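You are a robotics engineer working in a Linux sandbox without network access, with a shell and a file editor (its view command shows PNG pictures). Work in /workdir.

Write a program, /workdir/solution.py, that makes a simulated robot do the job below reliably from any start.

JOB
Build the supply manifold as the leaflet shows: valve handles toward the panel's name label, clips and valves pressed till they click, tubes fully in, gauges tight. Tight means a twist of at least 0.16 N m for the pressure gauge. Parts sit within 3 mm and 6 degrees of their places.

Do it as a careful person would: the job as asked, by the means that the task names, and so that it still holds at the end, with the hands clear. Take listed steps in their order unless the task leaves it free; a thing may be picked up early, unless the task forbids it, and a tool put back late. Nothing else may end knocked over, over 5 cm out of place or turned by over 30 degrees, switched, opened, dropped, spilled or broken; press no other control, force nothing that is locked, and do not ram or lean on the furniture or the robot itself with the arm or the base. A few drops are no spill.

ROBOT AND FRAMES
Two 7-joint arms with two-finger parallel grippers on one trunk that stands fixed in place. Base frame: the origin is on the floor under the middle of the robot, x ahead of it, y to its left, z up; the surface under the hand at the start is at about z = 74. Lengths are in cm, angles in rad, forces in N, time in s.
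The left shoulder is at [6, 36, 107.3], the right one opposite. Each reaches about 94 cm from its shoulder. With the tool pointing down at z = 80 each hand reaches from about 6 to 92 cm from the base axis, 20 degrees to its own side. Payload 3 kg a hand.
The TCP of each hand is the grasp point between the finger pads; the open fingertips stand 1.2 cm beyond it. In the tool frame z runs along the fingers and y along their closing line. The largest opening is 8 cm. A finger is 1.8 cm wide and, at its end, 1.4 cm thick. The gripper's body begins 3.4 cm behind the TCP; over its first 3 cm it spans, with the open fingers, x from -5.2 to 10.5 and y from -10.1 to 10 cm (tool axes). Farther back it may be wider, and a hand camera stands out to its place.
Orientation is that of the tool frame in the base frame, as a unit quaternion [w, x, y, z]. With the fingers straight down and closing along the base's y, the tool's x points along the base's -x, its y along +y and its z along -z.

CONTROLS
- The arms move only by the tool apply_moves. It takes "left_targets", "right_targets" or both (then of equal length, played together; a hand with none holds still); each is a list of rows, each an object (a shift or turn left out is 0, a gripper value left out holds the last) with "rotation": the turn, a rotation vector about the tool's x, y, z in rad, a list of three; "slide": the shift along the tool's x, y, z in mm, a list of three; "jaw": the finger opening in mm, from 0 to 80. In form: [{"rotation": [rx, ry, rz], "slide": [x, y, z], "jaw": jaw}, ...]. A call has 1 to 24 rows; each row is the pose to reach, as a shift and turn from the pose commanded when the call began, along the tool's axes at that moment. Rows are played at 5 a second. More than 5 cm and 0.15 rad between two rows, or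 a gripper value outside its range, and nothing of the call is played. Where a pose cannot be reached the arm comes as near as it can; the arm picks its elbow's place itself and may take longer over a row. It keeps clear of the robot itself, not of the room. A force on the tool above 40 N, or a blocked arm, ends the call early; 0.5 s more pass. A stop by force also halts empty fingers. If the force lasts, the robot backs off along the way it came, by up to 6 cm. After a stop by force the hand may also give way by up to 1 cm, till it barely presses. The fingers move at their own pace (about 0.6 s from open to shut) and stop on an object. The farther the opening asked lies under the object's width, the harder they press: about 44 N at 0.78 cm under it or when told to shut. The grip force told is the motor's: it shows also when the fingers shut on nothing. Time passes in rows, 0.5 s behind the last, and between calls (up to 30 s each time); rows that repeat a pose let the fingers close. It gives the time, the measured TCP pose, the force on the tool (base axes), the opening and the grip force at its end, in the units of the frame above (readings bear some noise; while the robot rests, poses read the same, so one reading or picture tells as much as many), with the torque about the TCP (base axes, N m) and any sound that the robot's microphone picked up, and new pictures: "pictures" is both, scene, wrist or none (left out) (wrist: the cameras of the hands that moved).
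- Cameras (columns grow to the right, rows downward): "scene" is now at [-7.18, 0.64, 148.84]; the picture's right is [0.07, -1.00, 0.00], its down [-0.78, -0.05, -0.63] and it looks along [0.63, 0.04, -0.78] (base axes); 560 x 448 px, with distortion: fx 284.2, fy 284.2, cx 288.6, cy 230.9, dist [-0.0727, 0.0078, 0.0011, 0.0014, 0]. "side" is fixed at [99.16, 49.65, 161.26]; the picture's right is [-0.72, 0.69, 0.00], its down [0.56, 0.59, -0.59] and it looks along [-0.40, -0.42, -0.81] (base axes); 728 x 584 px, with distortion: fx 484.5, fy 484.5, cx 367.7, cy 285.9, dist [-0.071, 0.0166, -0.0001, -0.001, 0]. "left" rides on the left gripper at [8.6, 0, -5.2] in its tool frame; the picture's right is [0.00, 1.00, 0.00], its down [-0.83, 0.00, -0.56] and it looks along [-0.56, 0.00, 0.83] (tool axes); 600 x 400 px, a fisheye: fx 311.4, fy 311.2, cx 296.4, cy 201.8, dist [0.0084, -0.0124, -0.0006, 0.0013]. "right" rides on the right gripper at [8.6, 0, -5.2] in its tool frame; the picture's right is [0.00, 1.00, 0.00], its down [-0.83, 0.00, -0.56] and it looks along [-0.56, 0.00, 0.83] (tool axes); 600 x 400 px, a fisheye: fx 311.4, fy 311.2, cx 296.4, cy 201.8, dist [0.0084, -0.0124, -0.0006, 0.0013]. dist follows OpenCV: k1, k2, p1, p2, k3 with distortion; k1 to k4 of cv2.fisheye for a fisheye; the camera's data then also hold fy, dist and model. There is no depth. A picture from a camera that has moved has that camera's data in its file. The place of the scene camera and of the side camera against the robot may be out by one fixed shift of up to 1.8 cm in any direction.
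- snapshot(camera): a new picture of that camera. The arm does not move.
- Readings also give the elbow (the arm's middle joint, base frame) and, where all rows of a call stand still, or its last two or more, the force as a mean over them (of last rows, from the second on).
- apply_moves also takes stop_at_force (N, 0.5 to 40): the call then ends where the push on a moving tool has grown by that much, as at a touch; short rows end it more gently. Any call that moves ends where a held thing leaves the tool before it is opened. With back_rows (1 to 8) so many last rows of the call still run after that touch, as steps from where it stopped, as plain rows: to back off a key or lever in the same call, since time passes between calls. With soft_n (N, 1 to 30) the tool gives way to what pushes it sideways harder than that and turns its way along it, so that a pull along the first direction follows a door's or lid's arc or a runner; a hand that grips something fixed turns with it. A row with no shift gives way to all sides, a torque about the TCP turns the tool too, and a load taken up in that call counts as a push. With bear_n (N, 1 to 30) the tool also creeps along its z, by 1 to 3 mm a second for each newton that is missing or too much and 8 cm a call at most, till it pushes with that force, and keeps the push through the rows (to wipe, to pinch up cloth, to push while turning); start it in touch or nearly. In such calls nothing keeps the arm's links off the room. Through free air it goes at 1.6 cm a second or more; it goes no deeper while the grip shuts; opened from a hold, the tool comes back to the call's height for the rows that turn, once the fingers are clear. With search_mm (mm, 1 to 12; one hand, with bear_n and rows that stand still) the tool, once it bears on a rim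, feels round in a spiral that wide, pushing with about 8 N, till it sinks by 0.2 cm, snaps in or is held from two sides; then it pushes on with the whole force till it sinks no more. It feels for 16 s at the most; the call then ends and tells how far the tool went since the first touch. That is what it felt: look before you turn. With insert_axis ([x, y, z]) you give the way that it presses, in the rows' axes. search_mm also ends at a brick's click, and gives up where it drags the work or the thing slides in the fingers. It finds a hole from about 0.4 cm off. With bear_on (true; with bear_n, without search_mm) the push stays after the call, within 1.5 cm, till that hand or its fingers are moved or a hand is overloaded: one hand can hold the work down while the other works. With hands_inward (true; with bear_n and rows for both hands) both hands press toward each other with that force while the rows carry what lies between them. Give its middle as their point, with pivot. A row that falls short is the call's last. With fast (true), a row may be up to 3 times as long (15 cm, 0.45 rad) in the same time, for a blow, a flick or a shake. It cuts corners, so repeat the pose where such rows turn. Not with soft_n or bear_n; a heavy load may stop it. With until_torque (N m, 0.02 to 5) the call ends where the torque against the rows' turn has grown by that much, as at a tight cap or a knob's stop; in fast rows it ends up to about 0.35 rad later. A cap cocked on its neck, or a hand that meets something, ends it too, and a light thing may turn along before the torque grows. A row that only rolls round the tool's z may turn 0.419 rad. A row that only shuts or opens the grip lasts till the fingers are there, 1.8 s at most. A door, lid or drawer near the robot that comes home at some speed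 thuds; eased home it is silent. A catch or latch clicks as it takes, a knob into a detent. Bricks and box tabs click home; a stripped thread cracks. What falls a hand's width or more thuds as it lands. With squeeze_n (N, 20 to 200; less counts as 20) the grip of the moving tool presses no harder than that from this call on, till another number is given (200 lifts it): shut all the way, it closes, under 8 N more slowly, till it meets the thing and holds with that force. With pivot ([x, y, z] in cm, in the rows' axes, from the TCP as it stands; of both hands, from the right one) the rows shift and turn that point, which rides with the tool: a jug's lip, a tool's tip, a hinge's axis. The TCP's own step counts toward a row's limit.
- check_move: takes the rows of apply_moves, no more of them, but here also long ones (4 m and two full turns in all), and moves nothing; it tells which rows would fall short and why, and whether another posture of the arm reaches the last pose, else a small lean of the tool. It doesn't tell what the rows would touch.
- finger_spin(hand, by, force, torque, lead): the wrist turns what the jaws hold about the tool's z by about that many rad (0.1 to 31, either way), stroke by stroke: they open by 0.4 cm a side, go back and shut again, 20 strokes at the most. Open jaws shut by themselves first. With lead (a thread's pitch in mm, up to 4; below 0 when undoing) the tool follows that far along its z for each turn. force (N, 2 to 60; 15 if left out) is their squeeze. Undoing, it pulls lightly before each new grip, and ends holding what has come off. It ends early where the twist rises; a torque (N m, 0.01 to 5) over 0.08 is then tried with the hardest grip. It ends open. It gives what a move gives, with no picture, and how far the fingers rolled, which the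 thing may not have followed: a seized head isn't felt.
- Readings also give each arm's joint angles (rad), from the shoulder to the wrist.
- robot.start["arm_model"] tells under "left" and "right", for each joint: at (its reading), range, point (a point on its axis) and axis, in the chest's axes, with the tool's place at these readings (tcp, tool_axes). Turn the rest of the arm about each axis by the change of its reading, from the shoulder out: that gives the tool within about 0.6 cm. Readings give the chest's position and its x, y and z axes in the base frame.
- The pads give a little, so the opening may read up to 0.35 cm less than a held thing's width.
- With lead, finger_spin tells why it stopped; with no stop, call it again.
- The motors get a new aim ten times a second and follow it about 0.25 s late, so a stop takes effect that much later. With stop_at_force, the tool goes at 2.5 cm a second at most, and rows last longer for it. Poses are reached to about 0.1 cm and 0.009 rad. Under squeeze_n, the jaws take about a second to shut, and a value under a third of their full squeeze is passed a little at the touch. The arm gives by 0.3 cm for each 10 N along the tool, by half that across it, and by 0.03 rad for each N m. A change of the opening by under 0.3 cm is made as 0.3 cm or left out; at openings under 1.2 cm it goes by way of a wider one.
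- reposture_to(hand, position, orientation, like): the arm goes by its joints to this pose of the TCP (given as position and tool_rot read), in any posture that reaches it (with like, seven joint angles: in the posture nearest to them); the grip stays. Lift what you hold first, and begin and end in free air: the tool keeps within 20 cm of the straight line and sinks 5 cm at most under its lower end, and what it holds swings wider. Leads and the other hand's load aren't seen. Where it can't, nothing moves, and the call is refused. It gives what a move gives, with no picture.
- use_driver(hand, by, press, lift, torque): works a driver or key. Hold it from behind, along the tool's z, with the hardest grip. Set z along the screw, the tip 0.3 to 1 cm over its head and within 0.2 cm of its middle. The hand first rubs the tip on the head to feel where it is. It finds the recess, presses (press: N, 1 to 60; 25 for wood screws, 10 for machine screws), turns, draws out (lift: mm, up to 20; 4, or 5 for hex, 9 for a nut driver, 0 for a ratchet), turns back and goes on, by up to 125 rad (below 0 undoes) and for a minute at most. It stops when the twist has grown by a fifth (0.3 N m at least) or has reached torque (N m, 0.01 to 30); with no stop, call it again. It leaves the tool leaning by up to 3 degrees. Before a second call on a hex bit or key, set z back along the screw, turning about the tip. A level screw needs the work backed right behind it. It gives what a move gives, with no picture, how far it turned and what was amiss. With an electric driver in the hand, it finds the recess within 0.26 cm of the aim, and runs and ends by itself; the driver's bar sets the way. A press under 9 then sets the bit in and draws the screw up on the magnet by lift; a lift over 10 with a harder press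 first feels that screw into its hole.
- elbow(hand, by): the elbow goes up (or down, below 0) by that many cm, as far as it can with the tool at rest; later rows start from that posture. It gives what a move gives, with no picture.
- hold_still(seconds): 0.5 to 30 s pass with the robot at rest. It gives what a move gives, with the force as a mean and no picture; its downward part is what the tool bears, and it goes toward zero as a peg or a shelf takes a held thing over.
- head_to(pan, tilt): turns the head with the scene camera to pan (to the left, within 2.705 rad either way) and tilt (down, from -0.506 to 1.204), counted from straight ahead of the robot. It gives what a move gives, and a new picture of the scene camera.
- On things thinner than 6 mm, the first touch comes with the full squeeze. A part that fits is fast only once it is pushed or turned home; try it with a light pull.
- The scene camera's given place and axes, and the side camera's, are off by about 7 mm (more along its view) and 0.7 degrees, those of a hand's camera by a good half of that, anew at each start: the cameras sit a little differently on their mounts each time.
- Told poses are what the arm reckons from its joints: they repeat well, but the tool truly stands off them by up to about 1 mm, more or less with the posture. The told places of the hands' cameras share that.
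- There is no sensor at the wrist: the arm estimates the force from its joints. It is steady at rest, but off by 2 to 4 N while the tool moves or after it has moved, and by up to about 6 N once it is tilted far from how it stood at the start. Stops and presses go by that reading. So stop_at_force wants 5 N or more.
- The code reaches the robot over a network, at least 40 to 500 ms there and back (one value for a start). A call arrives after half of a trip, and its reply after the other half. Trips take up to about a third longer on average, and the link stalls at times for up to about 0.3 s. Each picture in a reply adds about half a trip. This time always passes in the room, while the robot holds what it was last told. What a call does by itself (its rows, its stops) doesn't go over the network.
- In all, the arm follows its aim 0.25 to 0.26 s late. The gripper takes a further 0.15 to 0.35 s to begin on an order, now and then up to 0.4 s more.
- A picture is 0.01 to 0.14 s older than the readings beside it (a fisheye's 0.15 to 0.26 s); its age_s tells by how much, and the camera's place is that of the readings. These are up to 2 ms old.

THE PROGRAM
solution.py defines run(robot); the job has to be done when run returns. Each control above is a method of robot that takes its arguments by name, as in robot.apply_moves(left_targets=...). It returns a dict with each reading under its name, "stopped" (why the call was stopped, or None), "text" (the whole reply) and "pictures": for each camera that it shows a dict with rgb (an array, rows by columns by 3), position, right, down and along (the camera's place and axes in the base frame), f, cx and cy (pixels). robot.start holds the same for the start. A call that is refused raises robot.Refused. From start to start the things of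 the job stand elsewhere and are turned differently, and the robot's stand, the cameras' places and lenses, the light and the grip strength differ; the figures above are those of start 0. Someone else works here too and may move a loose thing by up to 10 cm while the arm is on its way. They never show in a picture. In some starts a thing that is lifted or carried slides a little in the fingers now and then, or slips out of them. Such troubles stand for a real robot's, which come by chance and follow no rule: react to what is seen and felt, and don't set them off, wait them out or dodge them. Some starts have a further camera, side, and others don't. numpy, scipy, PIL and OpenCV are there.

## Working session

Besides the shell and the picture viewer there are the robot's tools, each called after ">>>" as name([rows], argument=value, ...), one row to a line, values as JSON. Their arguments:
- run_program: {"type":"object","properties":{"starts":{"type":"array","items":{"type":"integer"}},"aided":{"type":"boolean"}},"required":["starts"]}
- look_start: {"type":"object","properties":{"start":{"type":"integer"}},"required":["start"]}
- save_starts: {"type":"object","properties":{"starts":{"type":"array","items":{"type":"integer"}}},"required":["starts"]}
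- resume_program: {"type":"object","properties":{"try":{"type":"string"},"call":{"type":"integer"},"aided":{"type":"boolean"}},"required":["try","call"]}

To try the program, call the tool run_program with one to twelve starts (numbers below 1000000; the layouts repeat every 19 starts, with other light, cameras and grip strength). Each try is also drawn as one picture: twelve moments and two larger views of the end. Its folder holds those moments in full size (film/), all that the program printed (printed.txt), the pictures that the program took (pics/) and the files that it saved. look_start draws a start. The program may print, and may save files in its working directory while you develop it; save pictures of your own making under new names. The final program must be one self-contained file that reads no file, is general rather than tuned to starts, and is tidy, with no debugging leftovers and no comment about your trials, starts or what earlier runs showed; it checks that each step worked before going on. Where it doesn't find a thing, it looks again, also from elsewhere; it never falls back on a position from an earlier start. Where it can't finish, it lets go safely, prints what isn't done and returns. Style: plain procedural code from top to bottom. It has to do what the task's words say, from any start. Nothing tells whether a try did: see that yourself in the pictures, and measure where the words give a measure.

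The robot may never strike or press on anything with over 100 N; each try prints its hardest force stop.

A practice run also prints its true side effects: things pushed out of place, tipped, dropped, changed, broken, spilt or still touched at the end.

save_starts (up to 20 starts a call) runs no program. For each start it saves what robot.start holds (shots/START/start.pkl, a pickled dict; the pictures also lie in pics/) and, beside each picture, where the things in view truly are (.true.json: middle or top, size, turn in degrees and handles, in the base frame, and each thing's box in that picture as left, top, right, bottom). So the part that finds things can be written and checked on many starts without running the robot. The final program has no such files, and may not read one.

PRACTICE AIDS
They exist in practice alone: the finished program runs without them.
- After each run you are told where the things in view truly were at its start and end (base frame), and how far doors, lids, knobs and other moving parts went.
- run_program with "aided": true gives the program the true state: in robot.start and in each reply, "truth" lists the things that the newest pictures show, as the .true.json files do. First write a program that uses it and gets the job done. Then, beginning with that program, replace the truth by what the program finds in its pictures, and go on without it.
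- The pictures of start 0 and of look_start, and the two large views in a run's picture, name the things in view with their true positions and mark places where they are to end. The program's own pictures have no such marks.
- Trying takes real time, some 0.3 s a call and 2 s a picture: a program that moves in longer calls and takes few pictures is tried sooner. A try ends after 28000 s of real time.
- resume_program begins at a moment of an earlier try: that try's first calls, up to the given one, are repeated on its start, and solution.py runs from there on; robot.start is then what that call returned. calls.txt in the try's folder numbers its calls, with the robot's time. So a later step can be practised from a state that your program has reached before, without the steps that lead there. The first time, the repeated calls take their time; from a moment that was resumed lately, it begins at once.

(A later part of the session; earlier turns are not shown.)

```bash
cd /workdir && cat src/g_grasp.py
```

```text
# ---------------------------------------------------------------- choosing grasps

SLACK, STAND_OFF = 0.45, 10.0
WEIGHT = {"header": 6.0, "valve": 1.2, "gauge": 0.8, "tube": 0.1, "clip": 0.1}


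def pinches(kind):
    """Where a part may be pinched: poses in its frame whose y is the closing line. Symmetric twins are left out."""
    across, lengthwise = turn(X, math.pi / 2), turn(Z, math.pi / 2)
    if kind == "header":
        return np.concatenate([shift(x=np.array([-0.3, -1.5, 1.0, -3.0, 2.4, -4.5, 4.0, -5.7, 5.4])),
                               shift(x=np.array([-0.3, -5.7, 5.0])) @ across])
    if kind == "clip":
        along = shift(y=np.array([0, 1.2, 2.2]))
        return np.concatenate([shift(x=np.array([0, 0.45, 0.8])), along @ lengthwise, along @ across])
    if kind == "valve":
        return np.concatenate([combinations(shift(z=np.array([0, 0.9, 1.9, 2.5, 2.8])), ROUND[:12]), across[None]])
    return shift(z=np.array({"gauge": [1.1, -1.2], "tube": [0, 1.5, 2.7]}[kind]))


@functools.lru_cache(None)
def grasps_for(kind):
    """Tool poses in a part's frame at which the pads hold it well, with their widths and costs."""
    depths = {"clip": (0.35, 0.7, 0.85, 1.0), "header": (0.3, 0.8, 1.3)}.get(kind, (0.3, 0.7))
    skin = surface(shape_of(kind, "red")["solids"], 0.15 if kind != "header" else 0.2)
    found = []
    for tool in combinations(pinches(kind), turn(Y, np.arange(24) * math.pi / 12), shift(z=-np.array(depths))):
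        x, y, z = place(inverse(tool), skin).T
        between = (np.abs(x) < 0.9) & (z > -0.55) & (z < 1.2)
        low, high = y[between].min(), y[between].max()
        beyond = np.abs(y - (low + high) / 2) - (high - low) / 2
        in_the_way = (np.abs(x) < 1.1) & (z < 1.4) & (beyond > np.where(z > -0.8, 0.12, 0.3))
        if in_the_way.any() or ((z < -3.15) & (np.abs(x) < 2.5)).any() or ((z < -4.2) & (np.abs(y) < 2)).any():
            continue
        patches = [np.stack([x, z], 1)[between & (np.abs(y - side) < 0.06)] for side in (low, high)]
        first, second = (patch.mean(0) for patch in patches)
        spread = min(np.sqrt(patch.var(0).sum()) for patch in patches)
        skew = norm(first - second) / (high - low)
        if spread > 0.2 and skew < 0.2 and max(first[1], second[1]) < 0.95:
            tool = tool @ shift(y=(low + high) / 2)
            centre = place(tool, [((first[0] + second[0]) / 2, 0, (first[1] + second[1]) / 2)])[0]
            cost = 0.25 / spread + 6 * skew + 0.04 * WEIGHT[kind] * norm(centre) / spread
            cost += 4 * (kind == "valve" and 3 < high - low < 5) + 1.5 * (kind == "header") * max(abs(centre[0]) - 3, 0)
            found += [(way @ tool @ roll, high - low, way[:3, :3] @ centre, cost)
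                      for way in either_way_up(kind) for roll in ROUND[::12]]
    poses, widths, centres, costs = map(np.array, zip(*found))
    return SimpleNamespace(poses=poses, widths=widths, centres=centres, costs=costs)


FINGER_POINTS = surface(finger_shape(0)[3:], 0.3)
FINGER_COSTS, PALM_COSTS = (np.inf, 2.5, 0.8, 0.2, 0.05, 0), (np.inf, 5, 1.3, 0.45, 0.15, 0)


def finger_room(maps, tools, openings):
    """The margin that both open fingers keep."""
    sides = [tools @ flip @ shift(y=openings / 2) for flip in ROUND[::12]]
    return np.minimum(*[room_around(maps, side, FINGER_POINTS, above=0) for side in sides])


def hand_costs(tools, widths, maps, steepest=0.9):
    """For each arm: the cost of having the open hand at each pose, and of the last stretch there along its z."""
    openings = np.minimum(widths + 2 * SLACK, 8)
    lean = np.arccos(np.clip(-tools[:, 2, 2], -1, 1))
    costs = 1.5 * lean ** 2 + 0.3 * lean + 3 * np.abs(tools[:, 2, 1])
    alive = np.nonzero((lean < steepest) & (np.abs(tools[:, 2, 1]) < 0.55) & (widths > 0))[0]
    for back, share in ((0, 1.0), (2, 0.1), (4, 0.1)):
        there = tools[alive] @ shift(z=-back)
        fingers = np.interp(finger_room(maps, there, openings[alive]), (0, *MARGINS), FINGER_COSTS)
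        alive, there, fingers = (part[np.isfinite(fingers)] for part in (alive, there, fingers))
        costs[alive] += share * (fingers + np.interp(room_around(maps, there, PALM_POINTS), (0, *MARGINS), PALM_COSTS))
        alive = alive[np.isfinite(costs[alive])]
    found = {arm: np.full(len(tools), np.inf) for arm in ARMS}
    for arm in ARMS if len(alive) else ():
        found[arm][alive] = costs[alive] + strain(arm, tools[alive], maps)
    return found


def access(thing, where, usable=True, without=()):
    """For each arm, symmetric twin and grasp: the cost of the hand's place, with the part at `where`."""
    grasps, twins = grasps_for(thing.kind), SYMMETRIES[thing.kind]
    found = hand_costs(combinations(where @ twins, grasps.poses), np.tile(grasps.widths * usable, len(twins)),
                       obstacles([thing, *without]))
    return {arm: costs.reshape(len(twins), -1) for arm, costs in found.items()}


def strain(arm, tools, maps):
    """The cost of reaching poses and of rising from them.

    It grows toward the joints' ends, with a straight wrist, and across the other arm's side.
    """
    angles, room = posture(arm, tools)
    cramped = follow(arm, angles, moved(tools[:, None], np.outer([5, 10], Z)))[1] < 0.05
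    costs = 0.08 / np.maximum(room, 0.03) + 2.5 * cramped + 5 * np.clip(0.4 - angles[:, 5], 0, 0.4)
    costs += np.maximum(0, -SIDE[arm] * tools[:, 1, 3]) / 40 + ill_luck(arm, tools)
    apart = arms_apart(arm, angles, posture(OTHER[arm], rest_pose(OTHER[arm], ALOFT)[None])[0])
    return np.where((room > 0.06) & (links_room(maps, arm, angles) > 0.5) & (apart > 7), costs, np.inf)


def mountable(kind):
    """Which grasps can press a part home, or turn it, without twisting it in the fingers."""
    grasps = grasps_for(kind)
    if kind == "header":
        return np.abs(grasps.poses[:, 2, 1]) < 0.1
    centred = norm(grasps.centres[:, :2]) < (0.7 if kind == "valve" else 0.35)
    return centred & (grasps.poses[:, 2, 2] < -0.999) & (grasps.widths > 3) if kind == "gauge" else centred


def hand_balls(tools, widths):
    """Centres and radii of balls that lie within the hands."""
    fingers = np.array([(0, side * y, z) for side in (-1, 1) for y, z in ((0.75, 0.3), (1.4, -1.1), (1.7, -2.5))])
    body = np.array([(0, y, -5.6) for y in range(-8, 9, 2)] + [(0, y, -9) for y in (-7, -2.5, 2.5, 7)]
                    + [(-3.5, 0, -6.4), (9.3, 0, -6.4)])
    fingers = fingers + np.sign(fingers) * Y * widths[:, None, None] / 2
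    centres = np.concatenate([place(tools, fingers), place(tools, body)], 1)
    return np.float32(centres), np.float32([0.4] * 6 + [2.3] * 9 + [3.0] * 4 + [1.8, 1.5])


def hands_apart(giver, giver_width, taker, taker_width):
    """How near two hands come while one takes over from the other; the poses are in the part's frame."""
    nearest = np.inf
    for still, still_width, moving, moving_width in ((giver, giver_width, taker, taker_width),
                                                     (taker, taker_width, giver, giver_width)):
        solids = placed(still, np.concatenate([finger_shape(still_width), PALM]))
        fingers = place(ROUND[::12] @ shift(y=moving_width / 2 + SLACK), FINGER_POINTS[::5]).reshape(-1, 3)
        path = moving @ shift(z=-np.array([0, 1.5, 3.5]))
        nearest = min(nearest, distance_to(solids, place(path, PALM_POINTS[::4])).min(),
                      distance_to(solids, place(path, fingers)).min() + 1.0)
    return nearest


def meeting_pose(holds, maps):
    """A pose of the part, over the table, that both arms reach with their grasps; None if there is none."""
    first, second = (holds[arm][:3, 2] for arm in ARMS)
    between = frame((0, 0, 0), -(first + second) + 0.01 * holds["left"][:3, 0], second - first)
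    chance = np.random.default_rng(0)
    count = 400
    turns = (turn(Z, math.pi / 2 + chance.uniform(-0.7, 0.7, count)) @ turn(Y, chance.uniform(-0.6, 0.6, count))
             @ turn(X, chance.uniform(-1, 1, count) * (1.2 if first @ second > -0.9 else math.pi)))
    spots = np.stack([state.front + chance.uniform(12, 28, count), chance.uniform(-14, 14, count),
                      TABLE + chance.uniform(18, 34, count)], 1)
    poses = moved(turns @ inverse(between), spots)
    costs, angles = 0.05 * (spots[:, 2] - TABLE), {}
    for arm in ARMS:
        tools = poses @ holds[arm]
        angles[arm], room = posture(arm, tools)
        room = np.minimum(room, posture(arm, tools @ shift(z=-STAND_OFF))[1])
        clear = (room > 0.12) & (links_room(maps, arm, angles[arm]) > 1)
        for back in (0, STAND_OFF):
            clear[clear] = room_around(maps, tools[clear] @ shift(z=-back), PALM_POINTS[::3], above=1.5) >= 2
        costs = costs + np.where(clear, 0.3 / np.maximum(room, 0.1) + np.maximum(0, tools[:, 2, 2]), np.inf)
        costs += 5 * np.clip(0.4 - angles[arm][:, 5], 0, 0.4) + ill_luck(arm, tools) + ill_luck(arm, tools @ shift(z=-STAND_OFF))
    costs[arms_apart("left", angles["left"], angles["right"]) < 6] = np.inf
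    return poses[costs.argmin()] if np.isfinite(costs.min()) else None


def best_few(costs, count):
    order = np.argsort(costs, kind="stable")[:count]
    return order[np.isfinite(costs[order])]


def plan_handover(kind, giver, offers, offer_widths, offer_costs, wishes, limit=np.inf):
    """The best way for the other arm to take a part over; `wishes` are the costs of its grasps after that."""
    grasps, twins, maps = grasps_for(kind), SYMMETRIES[kind], obstacles()
    offered, wished = best_few(offer_costs, 250), best_few(wishes, 240 // len(twins))
    if not len(offered) or not len(wished) or offer_costs.min() + wishes.min() > limit:
        return None
    takes = combinations(twins, grasps.poses[wished])
    giving, radii = hand_balls(offers[offered], offer_widths[offered])
    taking = hand_balls(takes, np.tile(grasps.widths[wished], len(twins)) + SLACK)[0]
    rough = np.array([(cdist(balls, taking.reshape(-1, 3)) - radii[:, None]).min(0) for balls in giving])
    rough = (rough.reshape(len(offered), len(takes), -1) - radii).min(2)
    costs = offer_costs[offered, None] + np.tile(wishes[wished], len(twins)) + np.interp(rough, (1.2, 2.6), (1.5, 0))
    costs[(offers[offered, :3, 2] @ takes[:, :3, 2].T > 0.6) | (rough < 1.2)] = np.inf
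    best = None
    for pair in best_few(costs.ravel(), 150):
        one, two = np.unravel_index(pair, costs.shape)
        if costs[one, two] > limit - 0.3:
            break
        offer, wish = offered[one], wished[two % len(wished)]
        room = hands_apart(offers[offer], offer_widths[offer], takes[two], grasps.widths[wish])
        cost = costs[one, two] + (np.interp(room, (1.25, 1.6, 2.2), (1.5, 0.4, 0)) if room > 1.25 else np.inf)
        meeting = meeting_pose({giver: offers[offer], OTHER[giver]: takes[two]}, maps) if cost < limit else None
        if meeting is not None:
            limit = cost
            best = SimpleNamespace(cost=cost, offer=offer, grasp=takes[two], width=grasps.widths[wish],
                                   index=wish, meeting=meeting, room=room)
    return best


def wishes_for(thing, goal, mounting):
    """For each arm and grasp, the cost of bringing a part to its goal."""
    found = access(thing, goal, mountable(thing.kind) if mounting else True)
    return {arm: (2 if mounting else 1) * costs.min(0) + grasps_for(thing.kind).costs for arm, costs in found.items()}


def plan_pick(kind, picks, wishes):
    """The arm and the grasp with which to pick a part up, with a handover only where that is needed."""
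    grasps, plans = grasps_for(kind), []
    for arm, costs in picks.items():
        twin, index = np.unravel_index((costs + wishes[arm]).argmin(), costs.shape)
        plans.append((costs[twin, index] + wishes[arm][index], arm, twin, index, None))
    for arm, costs in picks.items():
        limit = min(plan[0] for plan in plans) - HANDOVER_COST
        way = plan_handover(kind, arm, grasps.poses, grasps.widths, costs.min(0) + grasps.costs, wishes[OTHER[arm]], limit)
        if way:
            plans.append((way.cost + HANDOVER_COST, arm, costs[:, way.offer].argmin(), way.offer, way))
    cost, arm, twin, index, way = min(plans, key=lambda plan: plan[0])
    return SimpleNamespace(cost=cost, arm=arm, grasp=SYMMETRIES[kind][twin] @ grasps.poses[index],
                           width=grasps.widths[index], way=way)


HANDOVER_COST, DETOUR_COST = 3.5, 3.0


def parking_poses(thing, turns):
    """Poses at which a part, turned one of these ways, could be set down on level ground; the roomiest first."""
    heights = height_map([thing])
    highest, lowest = cv2.dilate(heights, disc(6)), cv2.erode(heights, disc(6))
    spots = np.stack(np.meshgrid(state.front + np.arange(6, 50, 1.5), np.arange(state.right + 8, state.left - 8, 1.5)), -1)
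    spots = np.pad(spots.reshape(-1, 2), ((0, 0), (0, 1)))
    tall, low = (ndimage.distance_transform_edt(heights < TABLE + level)[cells_of(spots)] * CELL for level in (4.5, 1.5))
    reach = norm(spots[:, None, :2] - [model.points[0, :2] for model in state.model.values()])
    costs = (0.5 * np.maximum(13 - tall, 0) + 0.5 * np.maximum(7 - low, 0) + 0.2 * np.maximum(reach.min(1) - 66, 0)
             + 0.015 * reach.max(1) + 0.3 * np.maximum(state.front + 11 - spots[:, 0], 0))
    poses = []
    for turned in combinations(ROUND[::3], turns):
        points = place(turned, thing.points)
        cells = cells_of(spots[:, None] + points[::1 + len(points) // 60])
        level = (highest[cells].max(1) - lowest[cells].min(1) < 0.05) & (heights[cells_of(spots)] < TABLE + 1)
        level &= spots[:, 0] + points[:, 0].min() > state.front + 3
        poses.append((moved(turned, spots + Z * (heights[cells_of(spots)] - points[:, 2].min())[:, None])[level], costs[level]))
    poses, costs = map(np.concatenate, zip(*poses))
    order = np.argsort(costs + np.random.default_rng(0).uniform(0, 0.05, len(costs)))
    return poses[order], costs[order]


def lying_turn(thing, where):
    """How a part that is turned like `where` comes to lie on level ground; a valve rolls onto its handle."""
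    turned = levelled(thing, where)
    if thing.kind == "valve" and abs(turned[2, 2]) < 0.5:
        rolls = turned @ turn(Z, np.arange(0, 1.8, 0.02)[:, None] * [1, -1]).reshape(-1, 4, 4)
        return rolls[np.abs(rolls[:, 2, 1] - 0.36).argsort(kind="stable")[:4].min()]
    return turned


def plan_parking(thing, picks, wishes=None, away_from=None):
    """A pick and a free place for a part, from which it can go on as wished."""
    upright = [np.eye(4)] if wishes else []
    poses, costs = parking_poses(thing, [lying_turn(thing, thing.pose)] + upright)
    if wishes:
        for arm in ARMS:
            costs = costs + 0.2 * np.maximum(norm(poses[:, :2, 3] - state.model[arm].points[0, :2]) - 76, 0)
    if away_from is not None:
        costs = costs + np.maximum(17 - norm(poses[:, :2, 3] - away_from[:2]), 0)
    best = SimpleNamespace(cost=np.inf)
    for _ in range(14 if any(np.isfinite(cost).any() for cost in picks.values()) and len(poses) else 0):
        spot, crowding = poses[costs.argmin()], costs.min()
        near = norm(poses[:, :2, 3] - spot[:2, 3]) < 9
        costs = costs + near * (0.3 + 1.2 * (np.abs(poses[:, 2, :3] - spot[2, :3]).max(1) < 0.1) + 9 * (gap(poses, spot)[1] < 0.3))
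        onward = plan_pick(thing.kind, access(thing, spot), wishes).cost if wishes else 0.3 * crowding
        if onward < best.cost:
            plan = plan_pick(thing.kind, picks, wishes_for(thing, spot, False))
            plan.cost, plan.thing, plan.goal, plan.mounting = plan.cost + onward + DETOUR_COST, thing, spot, False
            best = min(best, plan, key=lambda plan: plan.cost)
        if best.cost < 14 - 6 * (not wishes):
            break
    return best


def plan_clearing(thing, wishes):
    """A plan to set aside a loose part that stands in the hand's way to this one."""
    near = [other for other in neighbours(thing, 6) if other.kind in PARTS and not other.mounted]
    near = sorted(near, key=lambda other: norm(other.pose[:2, 3] - thing.pose[:2, 3]) - other.pose[2, 3])[:5]
    best = SimpleNamespace(cost=np.inf)
    for count in (1, 2, 3):
        gains = [(min((costs + grasps_for(thing.kind).costs + np.minimum(wishes[arm], 5)).min() for arm, costs
                      in access(thing, thing.pose, without=group).items()), group)
                 for group in itertools.combinations(near, count) if best.cost > 4 + 6 * count]
        for onward, group in sorted(gains, key=lambda gain: gain[0])[:2]:
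            for blocker in group if onward + 5 * count < best.cost else ():
                plan = plan_parking(blocker, access(blocker, blocker.pose), away_from=thing.pose[:3, 3])
                plan.cost += onward + 5 * (count - 1)
                best = min(best, plan, key=lambda plan: plan.cost)
    return best


def plan_step(candidates, seat):
    """The next pick toward getting one of the candidates onto the seat: straight there, or to a free place first."""
    wishes = wishes_for(candidates[0], seat, True)
    if not any(np.isfinite(costs).any() for costs in wishes.values()):
        return SimpleNamespace(cost=np.inf)
    picks, plans = [access(thing, thing.pose) for thing in candidates], []
    for thing, own in zip(candidates, picks):
        plan = plan_pick(thing.kind, own, wishes)
        plan.thing, plan.goal, plan.mounting = thing, seat, True
        plans.append(plan)
    for thing, own in zip(candidates, picks):
        if min(plan.cost for plan in plans) > (9 if plans[-1].cost > 14 or len(plans) == len(picks) else 14):
            plans.append(plan_parking(thing, own, wishes))
    for thing in candidates:
        if min(plan.cost for plan in plans) > (14 if len(plans) > 2 * len(picks) else 10):
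            plans.append(plan_clearing(thing, wishes))
    return min(plans, key=lambda plan: plan.cost)
```

```bash
cd /workdir && cat src/i_work.py
```

```text
# ---------------------------------------------------------------- picking up, handing over, setting down

def holder():
    return next(iter(state.holds), None)


def slack_opening(width):
    return min(width + 2 * SLACK, 8.0)


def shut_on(arm, thing, width):
    """Closes the fingers on a part, and checks by their opening that they have it."""
    set_jaws(arm, 0)
    set_jaws(arm, 0)
    if not width - 0.45 < opening(arm) < width + 0.3:
        raise failure(arm, tool_pose(arm), f"the {arm} fingers did not close on the {thing.kind} as they should")


def take_hold(arm, thing, grasp, width):
    state.holds = {arm: SimpleNamespace(thing=thing, grasp=grasp, width=width, correction=np.eye(4), doubtful=False, tries=0)}
    thing.pose = tool_pose(arm) @ inverse(grasp)


def withdraw(arm, width, distance=5.0):
    """Opens the fingers and draws them straight back."""
    cramped = arm in state.holds and finger_room(obstacles(), tool_pose(arm)[None], np.array([width + 2 * SLACK]))[0] == 0
    state.holds.pop(arm, None)
    set_jaws(arm, width + SLACK if cramped else slack_opening(width))
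    for reach in (distance, distance / 2):
        if follow(arm, joints(arm), (tool_pose(arm) @ shift(z=-np.linspace(0, reach, 5)))[None])[1][0] > 0:
            return glide(arm, tool_pose(arm) @ shift(z=-reach), 1.0)


def pick(plan):
    arm, thing, jaw = plan.arm, plan.thing, slack_opening(plan.width)
    above = thing.pose @ plan.grasp @ shift(z=-4)
    for lookout in (moved(above, 10 * Z), moved(above, 6 * Z)):
        if posture(arm, lookout[None])[1][0] > 0.05:
            travel(arm, lookout, jaw)
            check_surroundings([look(arm)], thing)
            break
    travel(arm, thing.pose @ plan.grasp @ shift(z=-4), jaw)
    check_surroundings([look(arm)], thing)
    try:
        glide(arm, thing.pose @ plan.grasp @ shift(z=-np.array([3.0, 0.0])), 0.5, stop_at_force=9)
        shut_on(arm, thing, plan.width)
        take_hold(arm, thing, plan.grasp, plan.width)
        glide(arm, moved(tool_pose(arm), 4 * Z), 0.6, stop_at_force=14 + 2 * WEIGHT[thing.kind])
    except Setback:
        forget([thing])
        withdraw(arm, plan.width)
        raise
    fit_held(arm, [look(arm)])


def hand_over(giver, way):
    taker, hold = OTHER[giver], state.holds[giver]
    thing = hold.thing
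    travel(giver, way.meeting @ hold.grasp)
    travel(taker, thing.pose @ way.grasp @ shift(z=-STAND_OFF), slack_opening(way.width))
    glide(taker, thing.pose @ way.grasp @ shift(z=-5), 1.0)
    try:
        fit_held(giver, [look(giver), look(taker)])
        if hands_apart(hold.grasp, hold.width, way.grasp, way.width) < 1.1:
            raise Setback(f"the {thing.kind} has shifted in the fingers")
        glide(taker, thing.pose @ way.grasp @ shift(z=-np.array([3.5, 0.0])), 0.5, stop_at_force=9)
        shut_on(taker, thing, way.width)
    except Setback:
        withdraw(taker, way.width, STAND_OFF)
        raise
    take_hold(taker, thing, way.grasp, way.width)
    withdraw(giver, hold.width, STAND_OFF)
    fit_held(taker, [look(taker)])
    retire(giver)


def best_twin(arm, goal):
    """The cost of bringing the held part to the goal as it is gripped, and the goal's twin for which that holds."""
    hold = state.holds[arm]
    goals = goal @ SYMMETRIES[hold.thing.kind]
    costs = hand_costs(goals @ hold.grasp, np.full(len(goals), hold.width - SLACK), obstacles(), steepest=1.0)[arm]
    return costs.min(), SYMMETRIES[hold.thing.kind][costs.argmin()]


def bring_within_grasp(goal, mounting, change_hands):
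    """Hands the held part over if its grasp does not suit the goal, and has the goal's nearest twin stand for it."""
    for _ in range(2):
        arm = holder()
        hold = state.holds[arm]
        cost, twin = best_twin(arm, goal)
        if np.isfinite(cost) and not change_hands:
            hold.thing.pose, hold.grasp = hold.thing.pose @ inverse(twin), twin @ hold.grasp
            return arm
        way = plan_handover(hold.thing.kind, arm, hold.grasp[None], np.array([hold.width]), np.zeros(1),
                            wishes_for(hold.thing, goal, mounting)[OTHER[arm]])
        if way is None and not np.isfinite(cost):
            break
        if way:
            hand_over(arm, way)
        change_hands = False
    raise Setback(f"the {hold.thing.kind} is not gripped in a way that suits its place")


def set_down(arm, goal):
    hold = state.holds[arm]
    travel(arm, moved(goal @ hold.grasp, 4 * Z))
    fit_held(arm, [look(arm)])
    glide(arm, moved(goal @ hold.grasp, 1.0 * Z), 0.8)
    play(arm, paced(np.array([tool_pose(arm), *[moved(goal @ hold.grasp, -0.05 * Z)] * 2]), 0.25), stop_at_force=7)
    withdraw(arm, hold.width, 4.0)
    forget(astray([look(arm)], [hold.thing], [hold.thing]))


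def get_rid_of_load():
    """Sets the held part down at any free place, in any way that its grasp allows."""
    arm = holder()
    hold = state.holds[arm]
    rests = [lying_turn(hold.thing, hold.thing.pose), lying_turn(hold.thing, DOWN @ inverse(hold.grasp)), np.eye(4)]
    poses, costs = parking_poses(hold.thing, rests)
    poses, costs = poses[:6000:3], costs[:6000:3]
    costs = costs + hand_costs(poses @ hold.grasp, np.full(len(poses), hold.width), obstacles(), steepest=1.1)[arm]
    if not np.isfinite(costs).any():
        raise Setback(f"there is no place to set the {hold.thing.kind} down")
    set_down(arm, poses[costs.argmin()])


# ---------------------------------------------------------------- mounting

# How high over its seat a part first meets it, and how high it may be stopped once it has found the way in.
ENTRY = {"header": 3.9, "clip": 1.0, "gauge": 1.05, "valve": 1.8, "tube": 1.9}
ENTERED = {"header": 0.45, "clip": 0.55, "gauge": 0.8, "valve": 0.9, "tube": 0.9}
CLICKING = ("clip", "valve")
FULL_PUSH, TUBE_PUSH, GIVE = 32.0, 24.0, np.array([0.015, 0.015, 0.045])


def leaflet_steps():
    """The leaflet's steps in their order: each part, what it goes on, and its place on that and on the panel."""
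    def step(kind, colour, on, *position):
        offset = shift(*position)
        return SimpleNamespace(kind=kind, colour=colour, on=on, offset=offset, home=on.home @ offset, part=None)
    panel = SimpleNamespace(part=state.panel, home=np.eye(4))
    headers = [step("header", colour, panel, 0, row, 4.28) for colour, row in ROW.items()]
    steps = headers + [step("clip", None, panel, end * SADDLE, row, 6.33) for row in ROW.values() for end in (-1, 1)]
    steps += [step("gauge", None, header, NIPPLE, 0, 3.92) for header in headers]
    for header in headers:
        valves = [step("valve", header.colour, header, along, 0, 5.0) for along in STUBS[::-1]]
        steps += valves + [step("tube", header.colour, valve, 0, 0, 4.7) for valve in valves]
    return steps


def seat_of(step):
    """Where a step's part belongs: upright, and square to the panel."""
    return pose((step.on.part.pose @ step.offset)[:3, 3], state.panel.pose[:3, :3])


def height_over_seat(thing, step):
    return thing.pose[2, 3] - seat_of(step)[2, 3]


def fit_seat(step, views):
    if not fit_panel(views, 0.3):
        state.lost.append(state.panel)
        raise Setback("the panel is no longer where it was")
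    if step.on.part.mounted:
        astray(views, [step.on.part], [step.on.part])


def line_up(arm, step):
    """Brings the held part right over its seat, by sight of both."""
    hold = state.holds[arm]
    travel(arm, moved(seat_of(step) @ hold.grasp, (ENTRY[step.kind] + max(3, 0.6 * hold.thing.size)) * Z))
    for attempt in range(5):
        views = [look(arm)]
        fit_seat(step, views)
        fit_held(arm, views)
        if attempt < 3 and hold.doubtful or attempt == 0 and hold.tries > 1:
            views += side_views(arm)
            fit_seat(step, views)
            fit_held(arm, views)
        aim = moved(seat_of(step), (ENTRY[step.kind] + 0.5) * Z)
        distance, angle = gap(hold.thing.pose, aim)
        if distance < 0.08 and angle * hold.thing.size < 0.1:
            break
        glide(arm, aim @ hold.grasp, 0.5, stop_at_force=9)


def nudge(arm, offset):
    """Shifts the pose that the hand is told to hold, along the base's axes; tells whether that was stopped."""
    return bool(play(arm, [moved(tool_pose(arm), offset)] * 2)["stopped"])


def press(arm, free, lowest, full=FULL_PUSH):
    """Pushes down step by step, with the sideways load kept off, till it clicks, bears in full or gets too low.

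    `free` is the hand's force reading in the air.
    """
    clicks, borne = state.clicks, 0
    for _ in range(12):
        push = force(arm) - free
        borne += push[2] > full - 3
        if state.clicks > clicks or borne > 1 or tool_pose(arm)[2, 3] < lowest:
            break
        borne += 2 * nudge(arm, (push - min(push[2] + 8, full) * Z) * GIVE)


def ease_off(arm, free):
    """Takes the push off the hand."""
    pressed = tool_pose(arm)[2, 3]
    for _ in range(4):
        if norm(force(arm) - free) > 4.5 and tool_pose(arm)[2, 3] < pressed + 0.08:
            nudge(arm, (force(arm) - free) * GIVE * 0.8)


def push_in(arm, step):
    """Lowers the held part onto its seat, feels for the way in if it catches, and presses it home."""
    hold, free, clicks = state.holds[arm], force(arm), state.clicks
    thing = hold.thing
    seated = moved(tool_pose(arm), -height_over_seat(thing, step) * Z)
    play(arm, paced(np.array([tool_pose(arm), moved(seated, -0.1 * Z)]), 0.3), stop_at_force=8)
    if height_over_seat(thing, step) > ENTERED[step.kind]:
        play(arm, [tool_pose(arm)] * 15, bear_n=10, search_mm=4, insert_axis=(-tool_pose(arm)[2, :3]).tolist())
    if step.kind in REVERSIBLE and height_over_seat(thing, step) < ENTERED[step.kind] and state.clicks == clicks:
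        press(arm, free, seated[2, 3] - 0.5, FULL_PUSH if step.kind in CLICKING else TUBE_PUSH)
    lowest = tool_pose(arm)[2, 3]
    ease_off(arm, free)
    slid = shift(z=max(-0.1 - height_over_seat(thing, step), 0))
    thing.pose, hold.grasp = thing.pose @ slid, inverse(slid) @ hold.grasp
    fit_held(arm, [look(arm)])
    if state.clicks == clicks and height_over_seat(thing, step) + lowest - tool_pose(arm)[2, 3] > ENTERED[step.kind] + 0.05:
        raise failure(arm, tool_pose(arm), f"the {step.kind} did not go in")


def push_from_above(arm, thing):
    """Presses on the top of a part with the shut fingers."""
    top = thing.pose[:3, 3] + Z * np.abs(thing.points[:, 2]).max()
    tools = combinations(shift(*top), ROUND, turn(Y, np.array([0, 0.25, -0.25])), DOWN, shift(z=-1.2))
    costs = hand_costs(tools, np.full(len(tools), 0.1), obstacles([thing]))[arm] + 0.1 * gap(tool_pose(arm), tools)[1]
    if np.isfinite(costs.min()):
        touch = tools[costs.argmin()]
        travel(arm, moved(touch, 3 * Z), 0)
        free = force(arm)
        play(arm, paced(np.array([tool_pose(arm), moved(touch, -0.6 * Z)]), 0.25), stop_at_force=8)
        press(arm, free, touch[2, 3] - 1.5)
        ease_off(arm, free)
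        glide(arm, moved(tool_pose(arm), 4 * Z), 1.0)


def tighten(arm):
    """Lets go of the gauge, takes the hand onto its axis and spins it tight; tells whether it got tight."""
    hold = state.holds.pop(arm)
    socket = place(hold.thing.pose, [-1.9 * Z])[0]
    set_jaws(arm, hold.width + 1.4)
    glide(arm, frame(socket + 3.3 * Z, -Z, tool_pose(arm)[:3, 0]), 0.3, stop_at_force=9)
    for _ in range(8):
        if command("finger_spin", hand=arm, by=31, force=15, torque=0.3, lead=1.5)["stopped"]:
            break
    return bool(state.reply["stopped"]) and opening(arm) > hold.width


def sits_on_seat(thing, step, views):
    """Fits a part that was let go at its seat; tells whether it is there."""
    fit_panel(views, 0.3)
    loosely = prior(thing, thing.pose, thing.pose, [0.1, 0.1, 0.3, 0.02, 0.02, 0.05])
    thing.support, thing.border = support(refine(views, [thing], neighbours(thing), (14, 10, 7, 5, 4, 3), [loosely]))
    distance, angle = gap(seat_of(step) @ SYMMETRIES[thing.kind], thing.pose)
    return thing.support > 0.3 and distance.min() < 0.35 and (angle.min() < 0.09 or thing.kind in ("tube", "gauge"))


def mount(arm, step):
    hold, clicks = state.holds[arm], state.clicks
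    thing = hold.thing
    if step.kind == "gauge":
        retire(OTHER[arm])
    try:
        line_up(arm, step)
        push_in(arm, step)
    except Setback:
        if state.clicks == clicks:
            glide(arm, moved(tool_pose(arm), 3 * Z), 0.6)
            raise
    tight = step.kind == "gauge" and tighten(arm)
    withdraw(arm, hold.width)
    if step.kind == "gauge":
        thing.pose = seat_of(step)
    seated = sits_on_seat(thing, step, [look(arm)])
    if state.clicks == clicks and not seated:
        seated = sits_on_seat(thing, step, look_round(thing.pose[:3, 3]))
    entered = thing.support > LIKELY and gap(seat_of(step), thing.pose)[0] < ENTERED[step.kind]
    if state.clicks == clicks and entered and (step.kind in CLICKING or step.kind == "tube" and not seated):
        push_from_above(arm, thing)
        seated = entered if step.kind in CLICKING else sits_on_seat(thing, step, look_round(thing.pose[:3, 3]))
    if state.clicks > clicks or seated and (tight or step.kind in ("header", "tube")):
        thing.pose, thing.home, thing.mounted, step.part = seat_of(step), step.home, True, thing
    elif seated and step.kind in CLICKING:
        thing.pose, thing.top_known = thing.pose @ FLIP, True
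        raise Setback(f"the {step.kind} does not click, so it has to be turned over")
    else:
        if thing.support < SURE:
            forget([thing])
        raise Setback(f"the {step.kind} does not sit as it should")


# ---------------------------------------------------------------- the job

def recover(step):
    """After a setback: notes a part that has left the fingers, and finds what is lost."""
    for arm, hold in list(state.holds.items()):
        set_jaws(arm, 0)
        if opening(arm) < hold.width - 0.6:
            state.holds.pop(arm)
            forget([hold.thing])
    if state.lost:
        search([new_thing(step.kind, step.colour, seat_of(step))])


def in_the_way(step):
    """The loose parts that lie on the panel at or near a step's seat, the nearest first."""
    seat = place(seat_of(step), shape_of(step.kind, step.colour)["points"])[:, :2]
    found = [(cdist(seat, place(thing.pose, thing.points)[:, :2]).min(), thing) for thing in loose_parts()
             if thing.pose[2, 3] > TABLE + PANEL + 0.4 and height_map(loose_parts())[cells_of(thing.pose[:3, 3])] > TABLE + 1.5]
    return [thing for distance, thing in sorted(found, key=lambda entry: entry[0]) if distance < 3]


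def next_pick(step):
    """The plan for the next pick: what lies in the way comes first."""
    candidates = [thing for thing in loose_parts() if (thing.kind, thing.colour) == (step.kind, step.colour)]
    for valve in candidates:
        if valve.kind == "valve" and not valve.top_known and abs(valve.pose[2, 2]) < 0.6:
            tell_ends(valve)
    for thing in in_the_way(step):
        if among(thing, candidates):
            plan = plan_step([thing], seat_of(step))
        else:
            plan = plan_parking(thing, access(thing, thing.pose))
        if np.isfinite(plan.cost):
            return plan
    plan = plan_step(candidates, seat_of(step)) if candidates else None
    if plan is None or not np.isfinite(plan.cost):
        forget(candidates)
        search([new_thing(step.kind, step.colour, seat_of(step))])
        raise Setback(f"found no {step.kind} that can be taken")
    return plan


def advance(step):
    """One pick toward a step: its part is mounted, or a part is set down where it helps."""
    if state.holds:
        hold, goal, mounting, change_hands = state.holds[holder()], seat_of(step), True, False
        if (hold.thing.kind, hold.thing.colour) != (step.kind, step.colour) or hold.tries > 1 or not state.mounting:
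            return get_rid_of_load()
    else:
        plan = next_pick(step)
        state.mounting = plan.mounting
        pick(plan)
        goal, mounting, change_hands = plan.goal, plan.mounting, bool(plan.way)
    state.holds[holder()].tries += 1
    arm = bring_within_grasp(goal, mounting, change_hands)
    if mounting:
        mount(arm, step)
    else:
        set_down(arm, goal)


def accomplish(step):
    for _ in range(14):
        try:
            recover(step)
            advance(step)
        except Setback as setback:
            print("Setback:", setback)
        if step.part:
            return True
    return False


def inspect():
    """Looks the work over; a step whose part is not in its place counts as undone."""
    done = [step for step in state.steps if step.part]
    views = look_round(state.panel.pose[:3, 3] + 7 * Z, 32)
    fit_panel(views, 0.3)
    gone = astray(views, [step.part for step in done])
    for step in done:
        if among(step.part, gone) and not sits_on_seat(step.part, step, look_round(step.part.pose[:3, 3])):
            step.part.mounted = False
            forget([step.part])
            step.part = None


def begin(robot):
    state.robot, state.reply, state.clicks = robot, robot.start, 0
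    state.model = {arm: read_arm_model(arm) for arm in ARMS}
    state.mount = {camera: np.eye(4) for camera in (*ARMS, "scene")}
    state.gain, state.holds, state.things, state.lost, state.pegs, state.failed, state.steps = {}, {}, [], [], [], [], []
    state.ground, state.left, state.back = np.full(CELLS, UNSEEN, np.float32), np.inf, np.inf
    state.ground[cells_of(np.array([64.0, 0]))[0]:] = 103


def prepare():
    """Clears the head's view and surveys the table, more than once if need be."""
    for _ in range(3):
        try:
            for arm in ARMS:
                glide(arm, moved(tool_pose(arm), Z * max(0, 108 - tool_pose(arm)[2, 3])), 4.0, 8)
            for arm in ARMS:
                retire(arm)
            survey()
            state.steps = leaflet_steps()
            return
        except Setback as setback:
            print("Setback:", setback)


def work():
    """Takes the leaflet's steps in their order, and once more those that the inspection finds undone."""
    for _ in range(2):
        if not state.steps or all(step.part for step in state.steps):
            return
        if not all(step.part or accomplish(step) for step in state.steps):
            return
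        try:
            inspect()
        except Setback as setback:
            print("Setback:", setback)


def finish():
    """Sets down what is still held, takes the hands clear and tells what is not done."""
    for _ in range(4):
        try:
            if state.holds:
                get_rid_of_load()
        except Setback as setback:
            print("Setback:", setback)
    for arm in ARMS:
        retire(arm)
    undone = [" ".join(filter(None, (step.colour, step.kind))) for step in state.steps if not step.part]
    if not state.steps:
        print("Nothing is done: the panel and the leaflet were not found.")
    else:
        print("Not mounted: " + ", ".join(undone) if undone else "The manifold is built.")


def run(robot):
    begin(robot)
    prepare()
    work()
    finish()
```

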